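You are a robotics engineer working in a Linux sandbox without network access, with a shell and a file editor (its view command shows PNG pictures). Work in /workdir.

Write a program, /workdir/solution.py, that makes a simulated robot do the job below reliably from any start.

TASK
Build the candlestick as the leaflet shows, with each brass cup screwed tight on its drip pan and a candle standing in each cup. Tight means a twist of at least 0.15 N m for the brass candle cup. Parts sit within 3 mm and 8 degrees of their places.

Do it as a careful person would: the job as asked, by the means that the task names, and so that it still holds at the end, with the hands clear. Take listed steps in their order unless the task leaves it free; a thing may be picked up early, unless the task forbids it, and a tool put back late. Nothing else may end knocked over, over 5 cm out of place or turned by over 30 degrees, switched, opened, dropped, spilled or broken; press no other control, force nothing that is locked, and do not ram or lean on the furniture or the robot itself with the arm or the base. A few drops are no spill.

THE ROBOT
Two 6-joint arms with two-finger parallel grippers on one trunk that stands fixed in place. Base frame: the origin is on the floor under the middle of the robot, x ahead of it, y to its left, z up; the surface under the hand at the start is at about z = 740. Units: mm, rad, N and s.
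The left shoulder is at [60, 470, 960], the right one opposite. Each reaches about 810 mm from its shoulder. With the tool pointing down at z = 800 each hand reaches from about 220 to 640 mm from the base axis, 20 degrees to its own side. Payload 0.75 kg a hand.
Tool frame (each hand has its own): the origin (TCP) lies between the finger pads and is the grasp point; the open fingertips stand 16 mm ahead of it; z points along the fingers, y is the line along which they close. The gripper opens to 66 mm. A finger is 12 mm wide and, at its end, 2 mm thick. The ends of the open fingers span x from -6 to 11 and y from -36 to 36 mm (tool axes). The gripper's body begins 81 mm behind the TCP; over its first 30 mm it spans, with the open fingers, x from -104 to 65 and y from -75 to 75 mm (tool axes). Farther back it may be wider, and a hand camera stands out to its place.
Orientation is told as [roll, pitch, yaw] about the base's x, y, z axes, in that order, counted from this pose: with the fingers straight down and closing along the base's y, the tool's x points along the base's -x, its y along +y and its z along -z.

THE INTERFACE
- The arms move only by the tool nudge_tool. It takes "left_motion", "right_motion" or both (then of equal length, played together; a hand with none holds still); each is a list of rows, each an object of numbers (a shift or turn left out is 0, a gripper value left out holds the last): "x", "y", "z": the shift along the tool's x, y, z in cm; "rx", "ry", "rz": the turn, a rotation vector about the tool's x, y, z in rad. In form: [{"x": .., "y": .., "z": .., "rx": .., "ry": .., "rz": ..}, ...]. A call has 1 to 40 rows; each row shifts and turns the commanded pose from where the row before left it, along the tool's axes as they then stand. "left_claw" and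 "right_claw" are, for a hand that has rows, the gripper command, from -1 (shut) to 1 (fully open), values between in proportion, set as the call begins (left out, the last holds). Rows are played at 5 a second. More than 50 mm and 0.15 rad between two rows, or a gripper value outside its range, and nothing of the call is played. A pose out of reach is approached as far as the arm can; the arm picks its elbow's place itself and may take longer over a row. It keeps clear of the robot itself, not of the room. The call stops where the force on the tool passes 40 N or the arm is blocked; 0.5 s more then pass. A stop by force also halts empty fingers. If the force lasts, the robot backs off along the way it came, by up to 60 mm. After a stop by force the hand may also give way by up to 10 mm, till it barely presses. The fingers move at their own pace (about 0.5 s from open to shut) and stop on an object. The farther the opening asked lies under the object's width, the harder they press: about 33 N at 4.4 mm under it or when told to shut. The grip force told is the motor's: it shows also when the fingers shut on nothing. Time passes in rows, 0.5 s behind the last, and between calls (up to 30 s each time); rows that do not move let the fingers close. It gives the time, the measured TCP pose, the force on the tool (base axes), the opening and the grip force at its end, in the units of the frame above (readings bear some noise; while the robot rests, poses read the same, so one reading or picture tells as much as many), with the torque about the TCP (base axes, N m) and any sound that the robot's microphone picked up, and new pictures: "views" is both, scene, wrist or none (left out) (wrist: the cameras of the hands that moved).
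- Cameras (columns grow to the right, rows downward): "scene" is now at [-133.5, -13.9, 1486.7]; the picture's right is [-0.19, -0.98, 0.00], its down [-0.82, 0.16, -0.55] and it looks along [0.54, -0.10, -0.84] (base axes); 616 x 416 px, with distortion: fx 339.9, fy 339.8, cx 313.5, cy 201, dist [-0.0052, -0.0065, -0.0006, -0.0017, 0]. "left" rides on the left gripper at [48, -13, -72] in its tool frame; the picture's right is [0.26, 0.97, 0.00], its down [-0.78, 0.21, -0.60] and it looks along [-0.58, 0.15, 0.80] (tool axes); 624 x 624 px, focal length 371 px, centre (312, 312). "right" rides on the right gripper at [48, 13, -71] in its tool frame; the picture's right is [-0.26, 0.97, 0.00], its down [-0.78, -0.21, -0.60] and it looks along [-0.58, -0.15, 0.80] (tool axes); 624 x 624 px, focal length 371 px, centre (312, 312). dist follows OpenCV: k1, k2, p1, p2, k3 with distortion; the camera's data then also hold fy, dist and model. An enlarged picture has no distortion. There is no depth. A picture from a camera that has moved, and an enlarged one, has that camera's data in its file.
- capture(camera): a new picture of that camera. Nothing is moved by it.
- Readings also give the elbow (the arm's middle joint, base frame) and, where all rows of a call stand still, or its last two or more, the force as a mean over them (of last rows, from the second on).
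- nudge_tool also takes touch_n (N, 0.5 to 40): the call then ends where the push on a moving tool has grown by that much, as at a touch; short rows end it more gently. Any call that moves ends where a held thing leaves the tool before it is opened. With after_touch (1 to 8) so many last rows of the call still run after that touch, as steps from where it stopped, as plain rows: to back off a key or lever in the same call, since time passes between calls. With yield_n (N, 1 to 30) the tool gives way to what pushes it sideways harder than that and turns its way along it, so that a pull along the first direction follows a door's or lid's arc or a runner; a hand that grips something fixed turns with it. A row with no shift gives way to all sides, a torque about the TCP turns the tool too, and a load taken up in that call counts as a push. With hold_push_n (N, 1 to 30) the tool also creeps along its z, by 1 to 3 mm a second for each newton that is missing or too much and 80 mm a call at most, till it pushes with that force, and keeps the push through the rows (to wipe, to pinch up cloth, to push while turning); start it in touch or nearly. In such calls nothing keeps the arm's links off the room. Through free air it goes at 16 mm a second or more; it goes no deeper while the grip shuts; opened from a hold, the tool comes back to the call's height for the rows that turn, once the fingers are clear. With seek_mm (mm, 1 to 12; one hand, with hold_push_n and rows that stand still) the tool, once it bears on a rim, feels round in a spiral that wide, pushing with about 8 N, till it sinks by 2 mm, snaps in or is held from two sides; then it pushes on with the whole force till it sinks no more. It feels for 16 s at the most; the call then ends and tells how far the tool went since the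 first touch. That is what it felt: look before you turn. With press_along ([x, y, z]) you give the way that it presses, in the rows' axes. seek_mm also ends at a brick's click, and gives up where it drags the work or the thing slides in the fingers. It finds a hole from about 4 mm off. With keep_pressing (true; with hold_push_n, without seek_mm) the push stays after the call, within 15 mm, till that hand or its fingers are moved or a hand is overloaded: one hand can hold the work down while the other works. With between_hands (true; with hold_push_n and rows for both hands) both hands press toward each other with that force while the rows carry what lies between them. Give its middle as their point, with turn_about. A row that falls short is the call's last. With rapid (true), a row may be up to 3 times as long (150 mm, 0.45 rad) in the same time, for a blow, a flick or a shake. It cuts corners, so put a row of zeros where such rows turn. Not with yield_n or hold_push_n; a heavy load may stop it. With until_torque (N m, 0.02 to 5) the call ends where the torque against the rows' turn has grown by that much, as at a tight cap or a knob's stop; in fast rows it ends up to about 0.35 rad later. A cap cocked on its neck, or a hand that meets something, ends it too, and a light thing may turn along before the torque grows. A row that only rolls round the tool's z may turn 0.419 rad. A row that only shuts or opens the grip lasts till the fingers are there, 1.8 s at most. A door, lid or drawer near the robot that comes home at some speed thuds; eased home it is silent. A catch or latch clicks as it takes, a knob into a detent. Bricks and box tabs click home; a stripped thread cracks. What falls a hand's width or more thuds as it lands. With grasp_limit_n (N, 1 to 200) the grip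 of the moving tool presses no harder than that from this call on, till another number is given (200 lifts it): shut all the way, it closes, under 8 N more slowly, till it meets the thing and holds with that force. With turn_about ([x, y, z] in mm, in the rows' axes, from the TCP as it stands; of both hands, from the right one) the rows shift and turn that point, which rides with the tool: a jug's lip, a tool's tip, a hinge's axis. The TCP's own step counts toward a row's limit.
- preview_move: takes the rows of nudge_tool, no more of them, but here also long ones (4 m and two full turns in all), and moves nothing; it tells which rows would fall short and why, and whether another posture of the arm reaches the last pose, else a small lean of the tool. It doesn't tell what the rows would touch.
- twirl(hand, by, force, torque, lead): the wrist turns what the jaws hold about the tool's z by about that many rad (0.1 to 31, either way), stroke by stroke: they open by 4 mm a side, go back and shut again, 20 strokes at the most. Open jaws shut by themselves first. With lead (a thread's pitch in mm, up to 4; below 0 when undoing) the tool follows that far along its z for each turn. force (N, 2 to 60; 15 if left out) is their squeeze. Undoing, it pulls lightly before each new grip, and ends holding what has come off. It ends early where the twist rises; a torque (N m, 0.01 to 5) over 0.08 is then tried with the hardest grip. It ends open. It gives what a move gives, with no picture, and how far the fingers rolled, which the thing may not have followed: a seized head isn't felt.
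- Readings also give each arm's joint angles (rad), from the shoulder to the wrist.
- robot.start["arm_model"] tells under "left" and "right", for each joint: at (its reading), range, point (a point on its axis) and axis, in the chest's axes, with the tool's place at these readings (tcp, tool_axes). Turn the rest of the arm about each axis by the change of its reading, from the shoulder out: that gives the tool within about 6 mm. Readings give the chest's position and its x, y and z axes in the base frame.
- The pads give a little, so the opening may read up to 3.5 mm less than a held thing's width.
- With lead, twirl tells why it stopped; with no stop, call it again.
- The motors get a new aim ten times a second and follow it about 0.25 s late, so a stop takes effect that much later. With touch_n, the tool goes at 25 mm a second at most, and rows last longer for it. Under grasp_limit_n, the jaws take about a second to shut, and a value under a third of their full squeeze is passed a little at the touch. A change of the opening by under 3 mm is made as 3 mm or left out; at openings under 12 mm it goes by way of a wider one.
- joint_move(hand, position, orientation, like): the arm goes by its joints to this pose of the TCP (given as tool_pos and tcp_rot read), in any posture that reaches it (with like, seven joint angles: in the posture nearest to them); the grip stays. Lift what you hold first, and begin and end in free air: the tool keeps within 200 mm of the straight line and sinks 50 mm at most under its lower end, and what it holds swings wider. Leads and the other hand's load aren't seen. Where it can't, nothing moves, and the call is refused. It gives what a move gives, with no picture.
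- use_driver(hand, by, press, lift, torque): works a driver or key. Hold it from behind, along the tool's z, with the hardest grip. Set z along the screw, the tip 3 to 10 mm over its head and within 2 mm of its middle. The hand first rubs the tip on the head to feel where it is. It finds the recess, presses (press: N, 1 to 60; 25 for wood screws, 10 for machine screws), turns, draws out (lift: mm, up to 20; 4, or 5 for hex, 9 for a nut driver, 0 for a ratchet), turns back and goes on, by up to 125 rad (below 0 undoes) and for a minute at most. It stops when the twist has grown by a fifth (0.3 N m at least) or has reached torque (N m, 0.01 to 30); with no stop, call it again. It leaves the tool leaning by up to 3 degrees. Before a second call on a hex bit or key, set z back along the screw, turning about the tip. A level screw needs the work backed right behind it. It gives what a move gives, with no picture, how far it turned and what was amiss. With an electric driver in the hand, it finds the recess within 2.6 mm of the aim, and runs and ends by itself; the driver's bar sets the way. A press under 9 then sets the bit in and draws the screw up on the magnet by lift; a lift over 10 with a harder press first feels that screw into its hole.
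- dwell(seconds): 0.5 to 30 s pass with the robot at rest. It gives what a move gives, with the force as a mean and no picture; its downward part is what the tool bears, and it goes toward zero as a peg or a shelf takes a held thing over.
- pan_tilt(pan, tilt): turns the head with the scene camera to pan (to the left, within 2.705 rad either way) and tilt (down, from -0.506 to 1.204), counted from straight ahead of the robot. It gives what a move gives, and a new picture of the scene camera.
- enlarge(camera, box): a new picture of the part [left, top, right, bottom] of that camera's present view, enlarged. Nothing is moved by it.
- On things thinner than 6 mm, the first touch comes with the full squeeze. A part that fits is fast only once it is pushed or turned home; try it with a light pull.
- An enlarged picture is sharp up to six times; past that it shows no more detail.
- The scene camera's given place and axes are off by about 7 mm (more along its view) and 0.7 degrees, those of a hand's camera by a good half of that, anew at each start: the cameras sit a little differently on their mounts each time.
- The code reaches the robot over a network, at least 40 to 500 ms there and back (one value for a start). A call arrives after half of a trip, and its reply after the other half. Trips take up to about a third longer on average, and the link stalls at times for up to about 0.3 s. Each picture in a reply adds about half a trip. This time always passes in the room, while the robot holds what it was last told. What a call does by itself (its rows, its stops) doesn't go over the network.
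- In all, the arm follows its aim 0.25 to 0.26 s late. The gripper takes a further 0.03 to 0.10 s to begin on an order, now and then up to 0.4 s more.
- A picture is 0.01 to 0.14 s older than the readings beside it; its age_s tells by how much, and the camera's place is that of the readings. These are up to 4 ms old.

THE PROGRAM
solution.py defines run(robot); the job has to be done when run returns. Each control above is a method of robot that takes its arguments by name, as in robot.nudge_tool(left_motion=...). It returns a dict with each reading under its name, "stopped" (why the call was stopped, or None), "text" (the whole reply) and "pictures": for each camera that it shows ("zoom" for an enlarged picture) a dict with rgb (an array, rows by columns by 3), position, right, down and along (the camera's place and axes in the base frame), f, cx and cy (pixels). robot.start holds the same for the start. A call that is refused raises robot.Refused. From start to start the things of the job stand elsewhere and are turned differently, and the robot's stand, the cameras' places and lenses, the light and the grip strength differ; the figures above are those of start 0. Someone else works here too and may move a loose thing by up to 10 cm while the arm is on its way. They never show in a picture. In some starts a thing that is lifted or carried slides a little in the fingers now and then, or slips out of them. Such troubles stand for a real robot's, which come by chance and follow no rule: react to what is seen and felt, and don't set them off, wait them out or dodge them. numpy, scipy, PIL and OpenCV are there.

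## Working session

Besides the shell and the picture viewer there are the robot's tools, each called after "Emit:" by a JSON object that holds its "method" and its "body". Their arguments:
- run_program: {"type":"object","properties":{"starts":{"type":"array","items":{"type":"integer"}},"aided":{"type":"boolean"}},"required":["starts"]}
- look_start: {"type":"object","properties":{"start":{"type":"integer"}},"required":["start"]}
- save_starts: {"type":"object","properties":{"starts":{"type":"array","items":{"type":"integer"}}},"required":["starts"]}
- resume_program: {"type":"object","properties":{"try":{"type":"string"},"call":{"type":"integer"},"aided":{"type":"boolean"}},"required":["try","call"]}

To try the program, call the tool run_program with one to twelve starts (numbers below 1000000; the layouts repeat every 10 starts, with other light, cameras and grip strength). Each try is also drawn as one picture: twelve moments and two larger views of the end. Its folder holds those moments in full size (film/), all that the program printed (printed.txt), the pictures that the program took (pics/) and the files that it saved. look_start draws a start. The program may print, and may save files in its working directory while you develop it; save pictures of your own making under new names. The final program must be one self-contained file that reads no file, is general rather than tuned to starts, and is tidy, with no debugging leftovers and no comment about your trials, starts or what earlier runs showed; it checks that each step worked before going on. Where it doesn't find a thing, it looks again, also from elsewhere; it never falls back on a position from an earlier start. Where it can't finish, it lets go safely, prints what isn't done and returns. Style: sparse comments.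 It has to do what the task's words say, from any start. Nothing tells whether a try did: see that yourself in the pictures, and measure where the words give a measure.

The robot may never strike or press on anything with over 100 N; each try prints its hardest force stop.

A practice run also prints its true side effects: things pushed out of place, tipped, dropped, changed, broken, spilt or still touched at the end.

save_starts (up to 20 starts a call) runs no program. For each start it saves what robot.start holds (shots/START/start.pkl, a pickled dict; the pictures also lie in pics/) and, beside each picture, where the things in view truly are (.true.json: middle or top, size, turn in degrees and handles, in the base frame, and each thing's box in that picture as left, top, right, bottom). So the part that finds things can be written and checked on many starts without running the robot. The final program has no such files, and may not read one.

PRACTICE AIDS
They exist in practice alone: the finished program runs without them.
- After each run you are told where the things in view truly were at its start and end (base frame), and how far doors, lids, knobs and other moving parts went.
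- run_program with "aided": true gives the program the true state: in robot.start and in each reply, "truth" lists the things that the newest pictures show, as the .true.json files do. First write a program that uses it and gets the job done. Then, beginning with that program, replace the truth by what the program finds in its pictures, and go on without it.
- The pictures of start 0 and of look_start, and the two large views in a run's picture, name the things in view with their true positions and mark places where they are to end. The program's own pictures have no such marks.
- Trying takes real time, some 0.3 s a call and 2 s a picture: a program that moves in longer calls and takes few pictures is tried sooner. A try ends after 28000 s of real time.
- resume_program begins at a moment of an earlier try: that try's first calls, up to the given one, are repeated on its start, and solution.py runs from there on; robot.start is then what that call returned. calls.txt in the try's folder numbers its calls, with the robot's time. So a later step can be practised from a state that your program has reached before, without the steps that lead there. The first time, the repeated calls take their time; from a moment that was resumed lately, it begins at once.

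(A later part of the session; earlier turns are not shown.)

```bash
cd /workdir; cat dev/l_job.py dev/i_eyes.py
```

```text
# ---------------------------------------------------------------- the job

class Job(Planner):
    def __init__(self, robot):
        super().__init__(robot)
        self.inspected, self.dragged, self.squarings, self.square = set(), 0, 0, False

    def begin(self):
        for hand in self.hands:
            lifted = hand.line(hand.q, raised(hand, hand.T, 1050))
            hand.follow(np.vstack([lifted, hand.solve(self.parking(hand))]))
            self.parked.add(hand.name)
        view = self.overview()
        colours = Colours(view)
        self.adopt(view, self.scene, colours=colours)
        self.map_ground(view, colours)
        for hand in self.hands:
            self.calibrate(hand)
        if self.lost():
            self.search()
            view = self.survey()
            self.map_ground(view, Colours(view))
        self.begun = True

    def calibrate(self, hand):
        side, checks = np.sign(SHOULDER[hand.name][1]), 0
        for x, y, turn, lean in ((400, 130, 0.0, 0.0), (420, 280, 1.3, -0.35), (400, 200, -1.5, -0.4)):
            X = np.array([x, side * y, 985.0])
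            goal = frame(X, rot_z(heading(X - SHOULDER[hand.name]) + side * turn) @ rot_y(lean) @ DOWNWARD)
            self.travel(hand, raised(hand, goal, 985), 44, look=True)
            checks += self.check_fingers(hand, View.of(hand.reply["pictures"][hand.name]))
            self.look(hand)
        if not checks:
            raise Trouble("the %s camera does not see its fingers" % hand.name)

    # -- finding what is lost

    def survey(self):
        """Checks the loose parts with the scene camera, and looks for the lost ones."""
        for hand in self.hands:
            self.park(hand)
        view, before, armed = self.overview(), self.foot.T, bool(self.slots[2].part)
        colours = Colours(view)
        if armed:
            self.find_candlestick(view, colours)
        for part in self.loose() + [self.foot] * (self.foot.known and not armed):
            fit = self.measure(view, self.scene, part, least=0.4)
            part.known = fit.points < 25 or fit.share > 0.25
        self.adopt(view, self.scene, True, colours=colours)
        if not armed:
            self.keep_turn(before)
        for slot in self.slots[-5:]:
            if slot.done and self.foot.known:
                slot.done = self.measure(view, self.scene, slot.part, least=0.4).share > 0.25 or slot in self.inspected
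        self.doubtful = False
        return view

    def peer(self, X, turn=0.0):
        """Brings a hand's camera over the point; gives that hand."""
        hand = min(self.hands, key=lambda h: reach_of(h, X))
        az = heading(X - SHOULDER[hand.name]) + turn
        above = frame(X * (1, 1, 0) - 80 * flat(az) + UP * TABLE, rot_z(az) @ DOWNWARD)
        self.travel(hand, raised(hand, above, 1010 if self.slots[-5].part else 960), 66, look=True)
        return hand

    def search(self):
        last = [p.middle for p in self.lost() if p.T[2, 3] > 0]
        self.survey()
        places = [(X, turn) for turn in (0, 1.2) for X in last] + [(self.foot.middle, turn) for turn in (-1.2, 1.2) if self.foot.known]
        for X, turn in places + [(X, 0) for X in grid((620, 460, 300), (-330, -110, 110, 330), [TABLE])]:
            if self.lost():
                hand = self.peer(X, turn)
                self.look(hand)
                self.adopt(self.view, hand.camera, True, np.clip([X[:2] - 220, X[:2] + 220], *BENCH))
        if self.lost():
            raise Trouble("the %s is not found" % self.lost()[0].kind.name)

    # -- working through the leaflet

    def drag(self, hand, way):
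        path = [hand.q]
        for T in way[1:]:
            path.extend(hand.line(path[-1], T @ inv(self.foot.local)))
        hand.follow(path, 0.3, free=False)
        for _ in range(3):
            miss = (way[-1] - self.foot.T)[:3, 3] * (1, 1, 0)
            if norm(miss) > 4:
                hand.step(hand.posture(shifted(hand.T, miss), hand.q) - hand.q)
        self.dragged += 1
        self.leave(hand)

    def check_site(self):
        """Decides whether the foot stays where it stands, and else where it is to go."""
        foot_slot = self.slots[0]
        if self.slots[1].part:
            self.site = self.foot.T
        elif self.site is None or foot_slot.done and norm((self.foot.T - self.site)[:2, 3]) > 15:
            foot_slot.done = False
            self.choose_site()
        elif not foot_slot.done and self.dragged:
            self.keep_turn(self.site)
            able = all(self.screwers(self.foot.T).values())
            if able and (self.dragged > 2 or self.rehearse(self.foot.T, standing=True) < np.inf):
                self.site, foot_slot.done = self.foot.T, True
            elif norm((self.foot.T - self.site)[:2, 3]) < 10:
                self.choose_site()

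    def inspect(self, slot):
        """Looks closely at a part that may not sit in its place, and finishes it or gives it up as loose."""
        part = slot.part
        self.inspected.add(slot)
        for turn in (0.0, 0.9, -0.9):
            part.loosen(variances(0.5, 0.5, 2, 0.02, 0.02, 0))
            hand = self.peer(part.middle, turn)
            if self.look(hand, part):
                break
        else:
            self.check_candlestick()
            self.lose(slot.unmount(), "is not on the candlestick")
        if part.kind is CUP and norm((inv(slot.local) @ part.local)[:2, 3]) < 2.5:
            hand = min(self.screwers(self.foot.T)[slot] or self.hands, key=lambda h: reach_of(h, part.middle))
            over = apply(part.T, UP * (CUP.height + 32))
            self.travel(hand, frame(over, rot_z(heading(over - SHOULDER[hand.name])) @ DOWNWARD), 40)
            self.tighten(hand, slot)
        elif slot.seated():
            slot.done = True
        else:
            slot.unmount()

    def carry_out(self, move):
        hand, part, slot = move.hand, move.part, move.slot
        if not self.pick(hand, part, move.grasp):
            self.unrest += 0.3
            return
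        if part is self.foot:
            self.drag(hand, move.goal)
        elif slot is None:
            self.set_down(hand, move.goal)
        else:
            try:
                (self.screw_on if part.kind is CUP else self.fit_on)(hand, slot, move.goal)
            finally:
                if not part.known and norm((part.T - slot.T)[:2, 3]) < 12:
                    slot.mount(part)
        self.unrest = 0.0

    def step(self):
        """Does the next piece of work; false when all is done."""
        for hand in self.hands:
            if self.unrest and hand.name not in self.parked:
                self.recover(hand)
        if self.lost() or self.doubtful:
            self.search()
        for slot in self.slots[1:]:
            if slot.part and not slot.done:
                self.inspect(slot)
        if all(slot.done for slot in self.slots):
            self.survey()
            return not all(slot.done for slot in self.slots)
        self.ground.refresh(self.scene.T)
        if next(slot for slot in self.slots if not slot.done) is self.top_cup and self.squarings < 4:
            if not self.square or max(abs(self.slots[k].skew()) for k in (2, 4)) > 0.02:
                self.squarings, self.square = self.squarings + 1, False
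                self.square_arms()
                self.square, self.unrest = True, 0.0
                return True
        self.check_site()
        move = self.plan()
        if not move:
            self.site = self.site if self.slots[0].done else None
            self.doubtful = True
            raise Trouble("no way is found to go on")
        self.carry_out(move)
        return True

    def resting_place(self, hand):
        """A place for the held part that the hand reaches well: where it came from, or near to there."""
        part, origin = hand.held, hand.origin
        places = self.spots(part, rest_of(origin))[0]
        if gap(spheres_at(part.kind, origin), self.obstacles(part)) > 0:
            places = np.concatenate([[origin], places])
        away = np.linalg.norm((places - origin)[:, :3, 3], axis=1)
        nearest = np.argsort(away)[:150]
        spins = turns(2, np.radians(ROUND[::2] if part.kind.symmetry != 2 else [0]))
        places = (places[nearest, None] @ frames(np.zeros(3), spins)).reshape(-1, 4, 4)
        cost = rate(hand, places @ inv(part.local), hand.grasp, self.obstacles(part), 30 * UP, lenience=1) + np.repeat(away[nearest], len(spins)) / 50
        return places[cost.argmin()] if np.isfinite(cost).any() else origin

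    def recover(self, hand):
        """Frees a hand after a mishap; what it still holds goes back to the table."""
        if hand.held:
            hand.grip(0)
            self.feel_hold(hand)
        if hand.held and (hand.held is self.foot or norm((hand.held.T - hand.origin)[:3, 3]) < 9):
            hand.ease()
            self.leave(hand)
        self.retreat(hand)
        if hand.held:
            self.set_down(hand, self.resting_place(hand))

    def work(self):
        for _ in range(130):
            try:
                if not self.step():
                    return
            except Trouble as trouble:
                print("Trying again: %s." % trouble)
                self.unrest += 1
                if self.unrest > 9:
                    raise

    def finish(self):
        """Sets down what is still held, takes the hands away and tells what is not done."""
        for hand in self.hands:
            for attempt in range(4 * (hand.name not in self.parked and self.ground is not None)):
                try:
                    if hand.held and attempt > 1:
                        hand.sink(np.zeros(3), hand.T[:3, 3] * (1, 1, 0) + UP * (TABLE + 18), 7)
                        self.let_go(hand)
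                    self.recover(hand)
                    self.park(hand)
                    break
                except Exception as trouble:
                    print("While clearing the hands: %s." % trouble)
        missing = [slot.kind.name for slot in self.slots[1:] if not slot.done]
        print("Not done: %s." % ", ".join(missing) if missing else "The candlestick is built.")


def run(robot):
    job = Job(robot)
    try:
        job.begin()
        job.work()
    except Exception as trouble:
        print("Stopping: %s." % trouble)
    job.finish()

# ---------------------------------------------------------------- keeping track of the parts

class Eyes:
    """Holds the belief about the parts and feeds it from the cameras."""

    def __init__(self, robot):
        self.robot, self.belief = robot, Belief()
        self.hands = [Hand(robot, self.belief, name) for name in HANDS]
        self.parts = [Part(self.belief, kind) for kind in KINDS for _ in range(kind.count)]
        self.slots = make_slots()
        self.foot = self.slots[0].part = self.parts[0]
        self.top_cup = self.slots[-6]
        self.scene = self.ground = None
        self.missed, self.doubtful, self.begun = [], False, False

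    def of_kind(self, kind):
        return [p for p in self.parts if p.kind is kind]

    def lost(self):
        return [p for p in self.parts if not p.known and p.kind.grip]

    def lose(self, part, how):
        part.known = False
        self.missed.append((part.kind, part.T))
        raise Trouble("the %s %s" % (part.kind.name, how))

    def obstacles(self, *but):
        return np.vstack([self.ground.spheres] + [p.spheres for p in self.parts if p.known and p not in but])

    def bodies(self, viewer, *but):
        camera = inv(viewer.T)
        bodies = [(p.kind.shape, camera @ p.T) for p in self.parts if p.known and p not in but]
        for hand in self.hands:
            if viewer is hand.camera:
                bodies += [(blades(hand.width), camera @ hand.T), (roots(hand.width), camera @ hand.T)]
        return [(shape, T) for shape, T in bodies if shape.stuff == BLACK or apply(T, shape.middle)[2] > 10]

    def overview(self):
        """The whole work area, stitched from enlarged pictures of the scene camera."""
        if self.scene is None:
            self.wide = View.of(self.robot.pan_tilt(pan=0.0, tilt=0.88)["pictures"]["scene"])
            self.scene = Node(self.belief, None, self.wide.T, variances(8, 8, 14, 0.014, 0.014, 0.014))
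        wide, pics = self.wide, []
        for near, far in ((BENCH[0, 0] - 15, 470), (440, BENCH[1, 0] + 50)):
            uv = wide.project([(x, y, TABLE) for x in (near, far) for y in BENCH[:, 1]])
            low, high = np.maximum(uv.min(0), 0), np.minimum(uv.max(0), (wide.w, wide.h))
            edges = np.linspace(low[0], high[0], 4)
            for left, right in zip(edges, edges[1:]):
                box = [max(int(left) - 3, 0), int(low[1]), min(int(right) + 3, wide.w), int(high[1])]
                pics.append(self.robot.enlarge(camera="scene", box=box)["pictures"]["zoom"])
        view = View.stitched(pics, 1100)
        view.T = self.scene.T
        return view

    def map_ground(self, view, colours):
        leaflet = self.parts[-1]
        self.wide.T = self.scene.T
        leaflet.lay(leaflet_in(self.wide), 10, 0.02)
        self.measure(view, self.scene, leaflet, least=0.3)
        self.ground = Ground(view, colours, self.bodies(self.scene))

    def picture(self, hand):
        pic = hand.reply.get("pictures", {}).pop(hand.name, None) or self.robot.capture(camera=hand.name)["pictures"][hand.name]
        view = View.of(pic)
        view.T = hand.camera.T
        return view

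    def adopt(self, view, viewer, anyhow=False, region=BENCH, colours=None):
        """Looks in the picture for the parts whose place is not known, resting as usual or anyhow."""
        lost = self.lost() + [p for p in self.of_kind(RACK) if not (p.known or anyhow)]
        wanted = {p.kind: (sum(o.kind is p.kind for o in lost), rests_of(p.kind, anyhow)) for p in lost}
        fingers = [b for b in self.bodies(viewer) if b[0].stuff == BLACK]
        phantoms = [(kind, T) for kind, T in self.missed if sum(k is kind and norm((F - T)[:3, 3]) < 8 for k, F in self.missed) == 2]
        known = [(p.kind, p.T) for p in self.parts if p.known and (self.foot.known or not p.mounted)]
        cluttered = lambda X: self.begun and self.ground.marked(self.ground.clutter, X)
        for sighting in detect(view, wanted, known + phantoms, fingers, region, colours, cluttered) if lost else ():
            part = next(p for p in self.of_kind(sighting.kind) if not p.known)
            part.lay(sighting.T, 40, 0.3)
            part.turn_known, part.vague = False, anyhow and viewer is self.scene
            self.belief.fuse(viewer, part, sighting.fit, model_noise(view, part.kind.shape, sighting.fit.T))
        view.T = viewer.T

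    def blur(self, view, shape, T, S):
        """How far off in pixels the outline may be, as a whole and at its ends."""
        sight = T[:3, :3].T @ apply(T, shape.middle)
        J = (np.eye(3) - np.outer(unit(sight), unit(sight))) @ np.c_[np.eye(3), np.cross(np.eye(3), shape.middle).T]
        ends = shape.radius * np.sqrt(np.trace(S[3:, 3:]) + unit(sight) @ S[:3, :3] @ unit(sight) / norm(sight) ** 2)
        return np.sqrt(np.linalg.eigvalsh(J @ S @ J.T)[-1]) * view.f / norm(sight), ends * view.f / norm(sight)

    def measure(self, view, viewer, part, doubt=None, least=0.5, starts=(np.eye(4),)):
        """Fits the part where it is expected, give or take `doubt`; tells the fit, and believes a good one."""
        shape = part.kind.shape
        T, _, S = self.belief.between(viewer, part)
        hiding = overlapping(view, shape, T, self.bodies(viewer, part))
        noise, extra = model_noise(view, shape, T), np.zeros((6, 6)) if doubt is None else doubt
        whole, ends = self.blur(view, shape, T, S + extra)
        reach = float(np.clip(3 + ends, 4, 9))
        fitted = lambda start, cov: fit_edges(view, [(shape, np.eye(4))], start, np.linalg.inv(cov + noise), hiding,
                                              min(3 * whole, 70) if whole > 1.7 else 0, (reach, 0.7 * reach, 3, 2))
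        fit = max((fitted(T @ F, S + extra) for F in starts), key=lambda f: f.share)
        if part.kind.symmetry == 4 and not part.mounted and view.f > 1.6 * norm(T[:3, 3]):
            bare = part is self.foot and self.slots[2].part is None
            turn = post_turn(view, fit.T, hiding) if bare and fit.share >= least else None
            if turn is not None and abs(turn) > 0.17 and part.parent is None:
                part.turn(turn + untwist(inv(T) @ fit.T)[5])
                extra = extra + variances(0, 0, 0, 0, 0, 0.06)
                fit = fitted(fit.T @ frame(R=rot_z(turn)), S + extra)
            elif turn is None and (not part.turn_known if bare else part is not self.foot and fit.share < 0.9):
                loose = extra + variances(0, 0, 0, 0, 0, 0.2)
                turned = max((fitted(T @ frame(R=rot_z(a)), S + loose) for a in (0, 0.26, -0.26, 0.52, -0.52, 0.78)), key=lambda f: f.share)
                if bare or turned.share > fit.share + 0.06:
                    fit, extra = turned, loose
            part.turn_known |= fit.share >= least
        if fit.share >= least and fit.count >= 18:
            part.loosen(extra)
            fit.believed = self.belief.fuse(viewer, part, fit, noise, 40)
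        view.T = viewer.T
        return fit

    def in_view(self, view, farthest):
        camera, seen = inv(view.T), []
        for p in self.parts:
            P = apply(camera, p.middle)
            if p.known and p.kind is not LEAFLET and P[2] > 20 and norm(P) < farthest + p.kind.shape.radius:
                if view.inside(view.pixel(P), -0.5 * p.kind.shape.radius * view.f / P[2]):
                    seen.append((norm(P) - p.kind.shape.radius, p))
        return [p for _, p in sorted(seen, key=lambda s: s[0])]

    def orient(self, view, viewer):
        """Puts the camera right by all loose parts at once, while its own place is too vague for single fits."""
        parts = [p for p in self.in_view(view, 520) if p.parent is None]
        if not parts:
            return
        anchor = min(parts, key=lambda p: norm(view.project(p.middle) - view.c))
        T, _, S = self.belief.between(viewer, anchor)
        whole, _ = self.blur(view, anchor.kind.shape, T, S)
        if whole > 7 and len(parts) > 2:
            group = [(p.kind.shape, inv(anchor.T) @ p.T) for p in parts]
            fingers = [b for b in self.bodies(viewer) if b[0].stuff == BLACK]
            fit = max((fit_edges(view, group, frame(R=rot_z(roll)) @ T, np.linalg.inv(S + variances(2, 2, 2, 0.01, 0.01, 0.01)), fingers,
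                                 min(3 * whole, 75), (14, 10, 7, 5, 4, 3)) for roll in (0, -0.05, 0.05)), key=lambda f: f.count)
            if fit.share > 0.25:
                self.belief.fuse(viewer, anchor, fit, variances(2, 2, 2, 0.008, 0.008, 0.008))
                view.T = viewer.T

    def look(self, hand, *sought):
        """Updates what the hand's camera sees; true if all the sought parts are found."""
        view = self.picture(hand)
        self.orient(view, hand.camera)
        others = [p for p in self.in_view(view, 380) if p not in sought and p is not hand.held][:7]
        fits = {p: self.measure(view, hand.camera, p, least=0.5 if p in sought else 0.6) for p in list(sought) + others}
        for part in sought:
            for shift, turn in ((2, 0.06), (6, 0.2)):
                if not fits[part].believed or fits[part].share < 0.7:
                    rocks = part.kind is CUP and rest_of(part.T) == LYING
                    lean, rise = (turn, shift) if part.parent else (turn, shift / 3) if rocks else (0.003, 0.2)
                    doubt = in_own_axes(part.local, (shift, shift, rise, lean, lean, turn))
                    tips = (0, -0.08, 0.08, -0.18, 0.18) if part is hand.held else (0,)
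                    starts = [inv(part.local) @ frame(R=rot_y(tip)) @ part.local for tip in tips]
                    again = self.measure(view, hand.camera, part, doubt, max(0.55, fits[part].share + 0.1), starts)
                    fits[part] = again if again.believed else fits[part]
        self.view, self.fits = view, fits
        return all(fits[p].believed for p in sought)

    def look_for(self, hand, part):
        """Looks at a part on the table; where it is not as expected, or was seen only from afar, it is sought afresh."""
        seen = self.look(hand, part)
        if (not seen or part.vague) and not (part is self.foot and self.slots[1].part):
            before, X = part.T, part.middle
            part.known = False
            self.adopt(self.view, hand.camera, True, np.clip([X[:2] - 140, X[:2] + 140], *BENCH))
            if seen and not part.known:
                part.known = True
            elif part.known and part is self.foot:
                self.keep_turn(before)
            seen, part.vague = part.known, False
        return seen

    def keep_turn(self, T):
        """Of the foot's four like turns, takes the one nearest to T."""
        quarter = np.pi / 2 * np.round(heading(self.foot.T[:3, :3].T @ T[:3, 0]) / (np.pi / 2))
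        if quarter and self.foot.known:
            self.foot.lay(self.foot.T @ frame(R=rot_z(quarter)), 2.0, 0.05)

    def find_candlestick(self, view, colours):
        """Looks for the foot with all that is on it as one thing, within a quarter turn of where it was."""
        base = frame(self.foot.T[:3, 3], rot_z(np.pi / 2))
        built = [(slot.kind, inv(base) @ slot.planned(self.foot.T)) for slot in self.slots if slot.part]
        shape = Shape([(apply(T, kind.shape.V[a:b]), stuff) for kind, T in built for a, b, stuff in kind.shape.pieces])
        whole = Kind("candlestick", shape, [spheres_at(*b) for b in built], 2, None)
        for sighting in detect(view, {whole: (1, [UPRIGHT])}, [], (), base[:2, 3] + [[-130], [130]], colours):
            move = untwist(inv(base) @ sighting.T)
            if norm(move[:2]) > 4 or abs(move[5]) > 0.04:
                self.foot.lay(sighting.T @ inv(base) @ self.foot.T, 3.0, 0.03)
                for slot in self.slots[1:5]:
                    if slot.done:
                        slot.mount(slot.part)

    def check_fingers(self, hand, view):
        """Finds where the camera sits on the hand from the fingers' outline."""
        T = inv(hand.camera.local)
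        fit = max((fit_edges(view, [(blades(hand.width), np.eye(4))], shifted(T, (0, 0, dz)), spread(8, 8, 8, 0.005, 0.005, 0.005),
                             [(roots(hand.width), shifted(T, (0, 0, dz)))], 40, (16, 10, 6, 4, 3, 2)) for dz in (-10, -3, 4, 11)),
                  key=lambda f: f.share)
        good = fit.share > 0.75 and self.belief.fuse(hand.camera, hand.tool, fit, variances(0.2, 0.2, 0.3, 0.002, 0.002, 0.002))
        view.T = hand.camera.T
        return good
```

```bash
cd /workdir; cat dev/k_plan.py
```

```text
# ---------------------------------------------------------------- choosing the next move

class Move:
    """A part is taken with a grasp and set down at `goal`, or fitted into `slot`, turned by `goal`."""

    def __init__(self, cost, hand=None, part=None, grasp=None, goal=None, slot=None):
        self.cost, self.hand, self.part, self.grasp, self.goal, self.slot = cost, hand, part, grasp, goal, slot

    def __bool__(self):
        return bool(np.isfinite(self.cost))

    def __lt__(self, other):
        return self.cost < other.cost


NO_MOVE = Move(np.inf)


def reach_of(hand, X):
    return np.linalg.norm(np.asarray(X)[..., :2] - SHOULDER[hand.name][:2], axis=-1)


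def placed(T, X):
    """The points X for each of the frames T."""
    return T[:, None, :3, 3] + np.atleast_2d(X)[:, :3] @ T[:, :3, :3].transpose(0, 2, 1)


class Planner(Skills):
    def __init__(self, robot):
        super().__init__(robot)
        self.site, self.reserved, self.unrest = None, {}, 0.0
        self.random = np.random.default_rng(0)

    def loose(self, *kinds):
        return [p for kind in kinds or (LONG, SHORT, CANDLE, BALL, SPACER, PAN, CUP) for p in self.of_kind(kind) if p.known and not p.mounted]

    def pick_costs(self, hand, part, grasps, spheres=None):
        G, spheres = part.T @ grasps.G, self.obstacles(part) if spheres is None else spheres
        cost = rate(hand, G, grasps, spheres, hover_over(part.kind, G, part.T), lifting=False)
        slide = overload(hand, G, grasps) * np.isfinite(cost)
        if slide.any():
            way, free = slideway(hand, part, spheres)
            slid = frames(G[:, :3, 3] + np.minimum(slide, free)[:, None] * way, G[:, :3, :3])
            cost = np.where(slide > 0, np.maximum(cost, rate(hand, slid, grasps, spheres, 30 * UP, wanted=slide > 0)) + 0.7 + slide / 50, cost)
        return cost + self.unrest * self.random.random(len(cost))

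    # -- where the candlestick is to stand

    def planned_spheres(self, site, kind):
        """The candlestick as it will be by the time that the last part of this kind is fetched."""
        last = max(i for i, slot in enumerate(self.slots) if slot.kind is kind) + (kind.count > 1)
        return np.vstack([spheres_at(slot.kind, slot.planned(site)) for slot in self.slots[:last]])

    def track_gap(self, kind, T, site):
        """By how much parts at the frames T keep out of the way of the foot and of the growing candlestick."""
        X, margin = placed(T, kind.spheres), kind.spheres[:, 3] + (26 if kind is CANDLE else 12)
        built = self.planned_spheres(site, kind)
        way = built[built[:, 2] - built[:, 3] < TABLE + kind.height + 45][::2]
        if not self.slots[0].done:
            way = np.vstack([way, balls(np.linspace(self.foot.T[:3, 3], site[:3, 3], 12), 64)])
        return (flat_gaps(X, way).min(2) - margin).min(1)

    def way_gap(self, kind, T, site):
        """The same, with room for the hand that fetches them."""
        built = self.planned_spheres(site, kind)
        grip = apply(resting(kind, UPRIGHT), UP * (kind.grip[0] + kind.grip[1]))[2]
        access = np.where(built[:, 2] + built[:, 3] > grip + 62, 78, 30 + kind.grip[2] / 2)
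        return np.minimum(self.track_gap(kind, T, site), (flat_gaps(placed(T, kind.shape.middle)[:, 0], built) - access).min(1))

    def screwers(self, site):
        """For each cup's place, the hands that can stand upright over it."""
        able = {}
        for slot in self.slots:
            if slot.kind is CUP:
                X = apply(slot.planned(site), UP * (slot.entry + 30.5 + 24))
                G = [frame(X, rot_z(heading(X - SHOULDER[hand.name])) @ DOWNWARD) for hand in self.hands]
                able[slot] = [hand for hand, T in zip(self.hands, G) if hand.solve(T)[2] > (0.25 if self.slots[0].done else 0.38)]
        return able

    def sites(self):
        """Places and turns for the foot from which every stud is within a hand's reach, the likeliest first."""
        cups = np.array([p.middle for p in self.loose(CUP)]).reshape(-1, 3)
        nearer = [(reach_of(hand, cups) < reach_of(other, cups) + 40).sum() for hand, other in (self.hands, self.hands[::-1])]
        rated = []
        for x, y, turn in grid(range(300, 406, 15), range(-125, 151, 25), np.radians(range(-90, 90, 15))):
            site = frame((x, y, TABLE), rot_z(heading(self.foot.T[:3, 0]) + turn))
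            studs = np.array([slot.planned(site)[:3, 3] for slot in self.slots if slot.kind is CUP])
            able = list(self.screwers(site).values())
            if all(able) and studs[:, 0].min() > 240 and self.ground.carries(site[:3, 3], 72):
                strain = sum((np.maximum(reach_of(hand, studs) - 560, 0) ** 2).sum() for hand in self.hands) / 120 ** 2
                handed = sum(max(able.count([hand]) - n, 0) for hand, n in zip(self.hands, nearer))
                blocking = sum(self.way_gap(p.kind, p.T[None], site)[0] < 0 for p in self.loose() if p.kind is not CUP)
                if gap(self.planned_spheres(site, CANDLE), self.obstacles(self.foot, *self.loose())) > 15:
                    rated.append((strain + 1.2 * handed + blocking + (wrap(turn, np.pi / 2) / 0.6) ** 2, site))
        kept = []
        for _, site in sorted(rated, key=lambda r: r[0]):
            if all(norm((site - K)[:2, 3]) > 40 or abs(wrap(heading(site[:3, 0]) - heading(K[:3, 0]), np.pi)) > 0.5 for K in kept):
                kept.append(site)
        return kept

    def choose_site(self):
        """Takes the site for which the whole job comes out cheapest on paper."""
        best, hits = (np.inf, None), 0
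        for site in self.sites()[:24]:
            if hits < 5 and self.drags(site, self.obstacles(self.foot, *self.loose())):
                cost = self.rehearse(site, min(best[0] + 12, 400))
                best, hits = min(best, (cost, site), key=lambda b: b[0]), hits + np.isfinite(cost)
        if best[1] is None:
            raise Trouble("no place is found for the foot from which the job can be done")
        self.site, self.reserved = best[1], {}

    def rehearse(self, site, budget=400.0, standing=False):
        """The cost of the rest of the job, with the moves made only on paper."""
        saved = [(thing, dict(vars(thing))) for thing in self.parts + self.slots + [self]]
        self.site, self.reserved, total, moved = site, {}, 0.0, []
        self.slots[0].done |= standing
        try:
            while not all(slot.done for slot in self.slots):
                move = self.plan()
                total += move.cost + 3
                moved.append(move.part)
                if total + 3 * sum(not slot.done for slot in self.slots[1:]) > budget or moved.count(move.part) > 5:
                    return np.inf
                part, slot = move.part, move.slot
                if part is self.foot:
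                    part.local, slot.done = site, True
                elif slot:
                    part.parent, part.local, part.mounted = slot.carrier.part, slot.local, True
                    slot.part, slot.done = part, True
                else:
                    part.local = rested(part.kind, move.goal)
            return total
        finally:
            for thing, state in saved:
                vars(thing).update(state)

    def drag_way(self, site):
        start = self.foot.T
        goal = site @ frame(R=rot_z(np.pi / 2 * np.round(heading(site[:3, :3].T @ start[:3, 0]) / (np.pi / 2))))
        return np.array([blend(start, goal, s) for s in np.linspace(0, 1, 9)])

    def drags(self, site, spheres):
        """The ways of sliding the foot to the site, the best first."""
        grasps, way, moves = grasp_sets(FOOT, UPRIGHT)[0], self.drag_way(site), []
        for hand in self.hands:
            G = way[:, None] @ grasps.G
            q = hand.solve(G)
            spare = leeway(q).min(0)
            cost = np.where((spare > 0.02) & (np.abs(np.diff(q, axis=0)).max((0, 2)) < 0.45), 0.1 / (spare + 0.03), np.inf)
            cost += (grasps.table[:, 2] / 60) ** 2 + self.unrest * self.random.random(len(cost))
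            for step in (0, 8, 4, 2, 6):
                hover = hover_over(FOOT, G[step], way[step]) * (step in (0, 8))
                cost += 0.2 * rate(hand, G[step], grasps, spheres, hover, wanted=np.isfinite(cost))
            moves += [Move(cost[i], hand, self.foot, grasps[i], way, self.slots[0]) for i in np.flatnonzero(np.isfinite(cost))]
        return sorted(moves)

    # -- clearing the site, standing cups up, bringing parts nearer

    def hands_for(self, part):
        """The hands that may fit the part; a cup has to stand where its hand can take it upright."""
        if part.kind is not CUP:
            return self.hands
        able = [hands for slot, hands in self.screwers(self.site).items() if slot.part is None]
        cups = sorted(self.loose(CUP), key=lambda p: -p.middle[1])
        for hand, order in zip(self.hands, (cups, cups[::-1])):
            if order.index(part) < able.count([hand]):
                return [hand]
        return [hand for hand in self.hands if any(hand in hands for hands in able)] or self.hands

    def lack(self, part, T, hands, reach):
        """What is still to be done about a part at the frames T before it can be fitted."""
        beyond = np.min([reach_of(hand, placed(T, part.kind.shape.middle)[:, 0]) for hand in hands], 0) - reach
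        lack = np.maximum(3.0 * (self.way_gap(part.kind, T, self.site) < 0), np.where(beyond > 0, 3.5 + beyond / 100, 0))
        return np.where(T[:, 2, 2] < -0.7, 12.0, np.where(T[:, 2, 2] < 0.7, 8.0, lack))

    def spots(self, part, rest):
        """Free places on the table, and how crowded each is."""
        kind, spheres = part.kind, self.obstacles(part)
        kept_free = [S for p, (T, S) in self.reserved.items() if p is not part and norm(p.T - T) < 15]
        X = grid(np.arange(235, 680, 18), np.arange(-430, 440, 18), [TABLE])
        X = X[self.ground.carries(X, 34) & (cKDTree(spheres[:, :2]).query(X[:, :2])[0] > 38)
              & (np.min([reach_of(h, X) for h in self.hands], 0) > 230) & (np.linalg.norm((X - part.middle)[:, :2], axis=1) > 25 * (rest == rest_of(part.T) == UPRIGHT))]
        yaws = np.arange(0, np.pi, np.pi / 8) if kind.symmetry == 2 else np.arange(0, 2 * np.pi, np.pi / 4) if rest == LYING else [0]
        poses = np.array([resting(kind, rest, yaw=yaw) for yaw in yaws])
        X = X[::2 if len(yaws) > 1 else 1, None] * (1, 1, 0)
        T = frames(X + poses[:, :3, 3], poses[:, :3, :3]).reshape(-1, 4, 4)
        S = kind.spheres[::3] if len(kind.spheres) > 12 else kind.spheres
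        points, tall = placed(T, S), spheres[:, 2] + spheres[:, 3] > TABLE + 50
        gaps = np.min([cKDTree(spheres[m, :2]).query(points[..., :2])[0] - extra for m, extra in ((~tall, 10), (tall, 18))], 0) - S[:, 3]
        ok = (gaps.min(1) > (14 if kind.symmetry == 2 else 22)) & self.ground.carries(points, 14).all(1)
        for room_needed in kept_free:
            ok &= (flat_gaps(points, room_needed).min(2) - S[:, 3]).min(1) > 0
        return T[ok], 2.5 * np.exp(-gaps.min(1)[ok] / 30) + 0.6 * ~self.ground.carries(T[ok, :3, 3], 65)

    def relay(self, part, hands, reach, sets, forced=False):
        """The best move that leaves the part better placed on the table."""
        kind, rest_now, best = part.kind, rest_of(part.T), NO_MOVE
        picks = [(hand, grasps, self.pick_costs(hand, part, grasps)) for grasps in grasp_sets(kind, rest_now)[sets] for hand in self.hands]
        picks = [pick for pick in picks if np.isfinite(pick[2]).any()]
        spheres, now = self.obstacles(part), max(self.lack(part, part.T[None], hands, reach)[0], 7.0 * forced)
        for rest in {UPRIGHT: [UPRIGHT], LYING: [UPRIGHT, LYING], UPSIDE_DOWN: [LYING] * bool(kind.side)}[rest_now]:
            if best or not picks:
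                break
            T, crowding = self.spots(part, rest)
            lack = self.lack(part, T, hands, reach)
            worth = np.where((lack < now - 0.4) | (rest == LYING), lack + crowding, np.inf) + np.linalg.norm(T[:, :3, 3] - part.T[:3, 3], axis=1) / 500
            worth += np.maximum(np.min([reach_of(hand, T[:, :3, 3]) for hand in hands], 0) - 520, 0) / 100
            if rest == LYING:
                worth += 3 * (self.track_gap(kind, T, self.site) < 0)
            for hand, grasps, first in picks:
                families = grasps.families(2 * (kind.symmetry == 2))
                wanted = np.isin(families, families[first < first.min() + 1.5 + 3 * (len(families) < 700)])
                tried, hits = np.zeros((0, 4, 4)), 0
                for k in np.argsort(np.where(reach_of(hand, T[:, :3, 3]) < 730, worth, np.inf)):
                    if worth[k] + first.min() >= best.cost or hits > 5 or len(tried) > 90:
                        break
                    if (np.abs(tried - T[k]) * (60, 60, 60, 1)).max((1, 2), initial=0).min(initial=99) < 30:
                        continue
                    tried = np.concatenate([tried, T[k:k + 1]])
                    G = T[k] @ grasps.G
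                    cost, i, j = best_pair(first, rate(hand, G, grasps, spheres, hover_over(kind, G, T[k]), wanted=wanted), families)
                    if rest == LYING and np.isfinite(cost):
                        cost += self.erecting_cost(kind, T[k], spheres, hands)
                    if np.isfinite(cost):
                        best, hits = min(best, Move(cost + worth[k], hand, part, grasps[i], G[j] @ inv(grasps.G[i]))), hits + 1
        return best

    def erecting_cost(self, kind, T, spheres, hands):
        """How well a part that lies at T can be taken for standing it up."""
        grasps = grasp_sets(kind, LYING)[0]
        steep = np.abs(grasps.table[:, 1]) < 60
        return min(rate(h, T @ grasps.G, grasps, spheres, 45 * UP, wanted=steep).min() + 2 * (h not in hands) for h in self.hands)

    def shift(self, part, sets=slice(None)):
        return self.relay(part, self.hands_for(part), 570 if part.kind is CUP else 2000, sets, forced=True)

    def unblock(self, part, tries):
        """Moves a loose part that is in the way of one of the tries: (cost, hand, tool frames, opening)."""
        near, rated = [p for p in self.loose() if p is not part], []
        for cost, hand, G, opening in tries:
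            blockers = [p for p in near if room(hand, hand.solve(G), opening, p.spheres).min() < 4]
            rated.append((cost + 3 * len(blockers), blockers, G))
        tried = set()
        for _, blockers, G in sorted(rated, key=lambda r: r[0]):
            self.reserved[part] = part.T, balls(placed(G, [(0, 0, 0), (0, 0, -90), (-70, 0, -120), (0, 0, -170)]).reshape(-1, 3), 85)
            for blocker in blockers if not tried.intersection(blockers) else ():
                move = self.shift(blocker, slice(1)) or self.shift(blocker, slice(1, None))
                if move:
                    return move
                tried.add(blocker)
        self.reserved.pop(part, None)
        return NO_MOVE

    def free(self, part):
        """Moves a neighbour that keeps the hands from the part."""
        tries, fixed = [], self.obstacles(*self.loose())
        for extra, grasps in enumerate(grasp_sets(part.kind, rest_of(part.T))):
            for hand in self.hands:
                cost = self.pick_costs(hand, part, grasps, fixed)
                for i in np.argsort(cost)[:min(12, np.isfinite(cost).sum())]:
                    G = part.T @ grasps.G[i]
                    slide = overload(hand, G, grasps) * unit((SHOULDER[hand.name] - part.middle) * (1, 1, 0))
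                    way = np.array([G, shifted(G, hover_over(part.kind, G, part.T)), shifted(G, 1.2 * slide)])
                    tries.append((cost[i] + 2 * extra, hand, way, grasps.opening))
        return self.unblock(part, tries)

    def improve(self, wants, forced=False):
        """A move for the first of the wants (part, hands, reach) that can be met, by the plainest means."""
        for sets in (slice(1), slice(1, None), None):
            for part, hands, reach in wants:
                move = self.relay(part, hands, reach, sets, forced) if sets else self.free(part)
                if move:
                    return move
        return NO_MOVE

    def tidy(self):
        """A move towards a clear site with all cups upright, and then the foot's own move."""
        wants = [(p, self.hands_for(p), 570 if p.kind is CUP else 2000) for p in self.loose()]
        wants = [want for want in wants if self.lack(want[0], want[0].T[None], *want[1:])[0] > 0]
        move = self.improve(sorted(wants, key=lambda w: (w[0].kind is CUP) * (1000 * rest_of(w[0].T) + w[0].middle[0])))
        if move or any(self.track_gap(p.kind, p.T[None], self.site)[0] < -5 for p, _, _ in wants):
            return move
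        return min(self.drags(self.site, self.obstacles(self.foot)), default=NO_MOVE) or self.unblock(self.foot, [
            (m.cost, m.hand, m.goal[::2] @ m.grasp.G, m.grasp.opening) for m in self.drags(self.site, self.obstacles(self.foot, *self.loose()))[:12]])

    # -- building

    def place_costs(self, hand, slot, grasps, spheres, between):
        lift = {BALL: 36, LONG: 8}.get(slot.kind, 0)
        return rate(hand, slot.T @ frame(UP * lift) @ grasps.G, grasps, spheres, UP * (slot.entry + 24 - lift), between,
                    np.abs(grasps.table[:, 1]) < (1 if slot.kind is CUP else 46))

    def fitting(self, slots):
        """A move that fills one of these places, or that helps towards it."""
        kind, best, least, able = slots[0].kind, NO_MOVE, np.inf, []
        grasps, parts = grasp_sets(kind, UPRIGHT)[0], self.loose(kind)
        picks = [(hand, p, self.pick_costs(hand, p, grasps)) for p in parts if rest_of(p.T) == UPRIGHT for hand in self.hands_for(p)]
        for slot in slots:
            costs = {hand: self.place_costs(hand, slot, grasps, *self.around(slot.T)) for hand in self.hands}
            costs = {hand: cost for hand, cost in costs.items() if np.isfinite(cost).any()}
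            able += list(costs)
            for hand, part, first in (pick for pick in picks if pick[0] in costs):
                cost, i, j = best_pair(first, costs[hand], grasps.families(kind.symmetry))
                order = slot.T[2, 3] / 12 - reach_of(hand, slot.T[:3, 3]) / 40 + 10 * len(costs) * (kind is CUP) + 0.3 * (hand.name in self.parked)
                if cost + order < least:
                    on_axis = frame(hand.flange.local[:3, 3] * (1, 1, 0) * (kind is CUP))
                    best = Move(cost, hand, part, grasps[i]._replace(G=grasps.G[i] @ on_axis), (grasps.G[j] @ inv(grasps.G[i]))[:3, :3], slot)
                    least = cost + order
        if best:
            return best
        wants = [(p, [hand for hand in self.hands_for(p) if hand in able], 540) for p in parts]
        wants = [want for want in wants if want[1]]
        return self.improve(wants) or self.improve(wants, forced=True) or self.clear_slot(slots, grasps)

    def clear_slot(self, slots, grasps):
        """Moves a loose part that keeps the hands from the candlestick."""
        tries = []
        for slot in slots:
            for hand in self.hands:
                cost = self.place_costs(hand, slot, grasps, *self.around(slot.T, *self.loose()))
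                tries += [(cost[i], hand, slot.T @ grasps.G[i:i + 1], grasps.opening) for i in np.argsort(cost)[:min(8, np.isfinite(cost).sum())]]
        return self.unblock(self.foot, tries)

    def plan(self):
        open_slots = [slot for slot in self.slots if not slot.done]
        like = [slot for slot in open_slots if slot.kind is open_slots[0].kind]
        if like[0].kind is FOOT:
            return self.tidy()
        return self.fitting([slot for slot in like if slot is not self.top_cup] or like)
```

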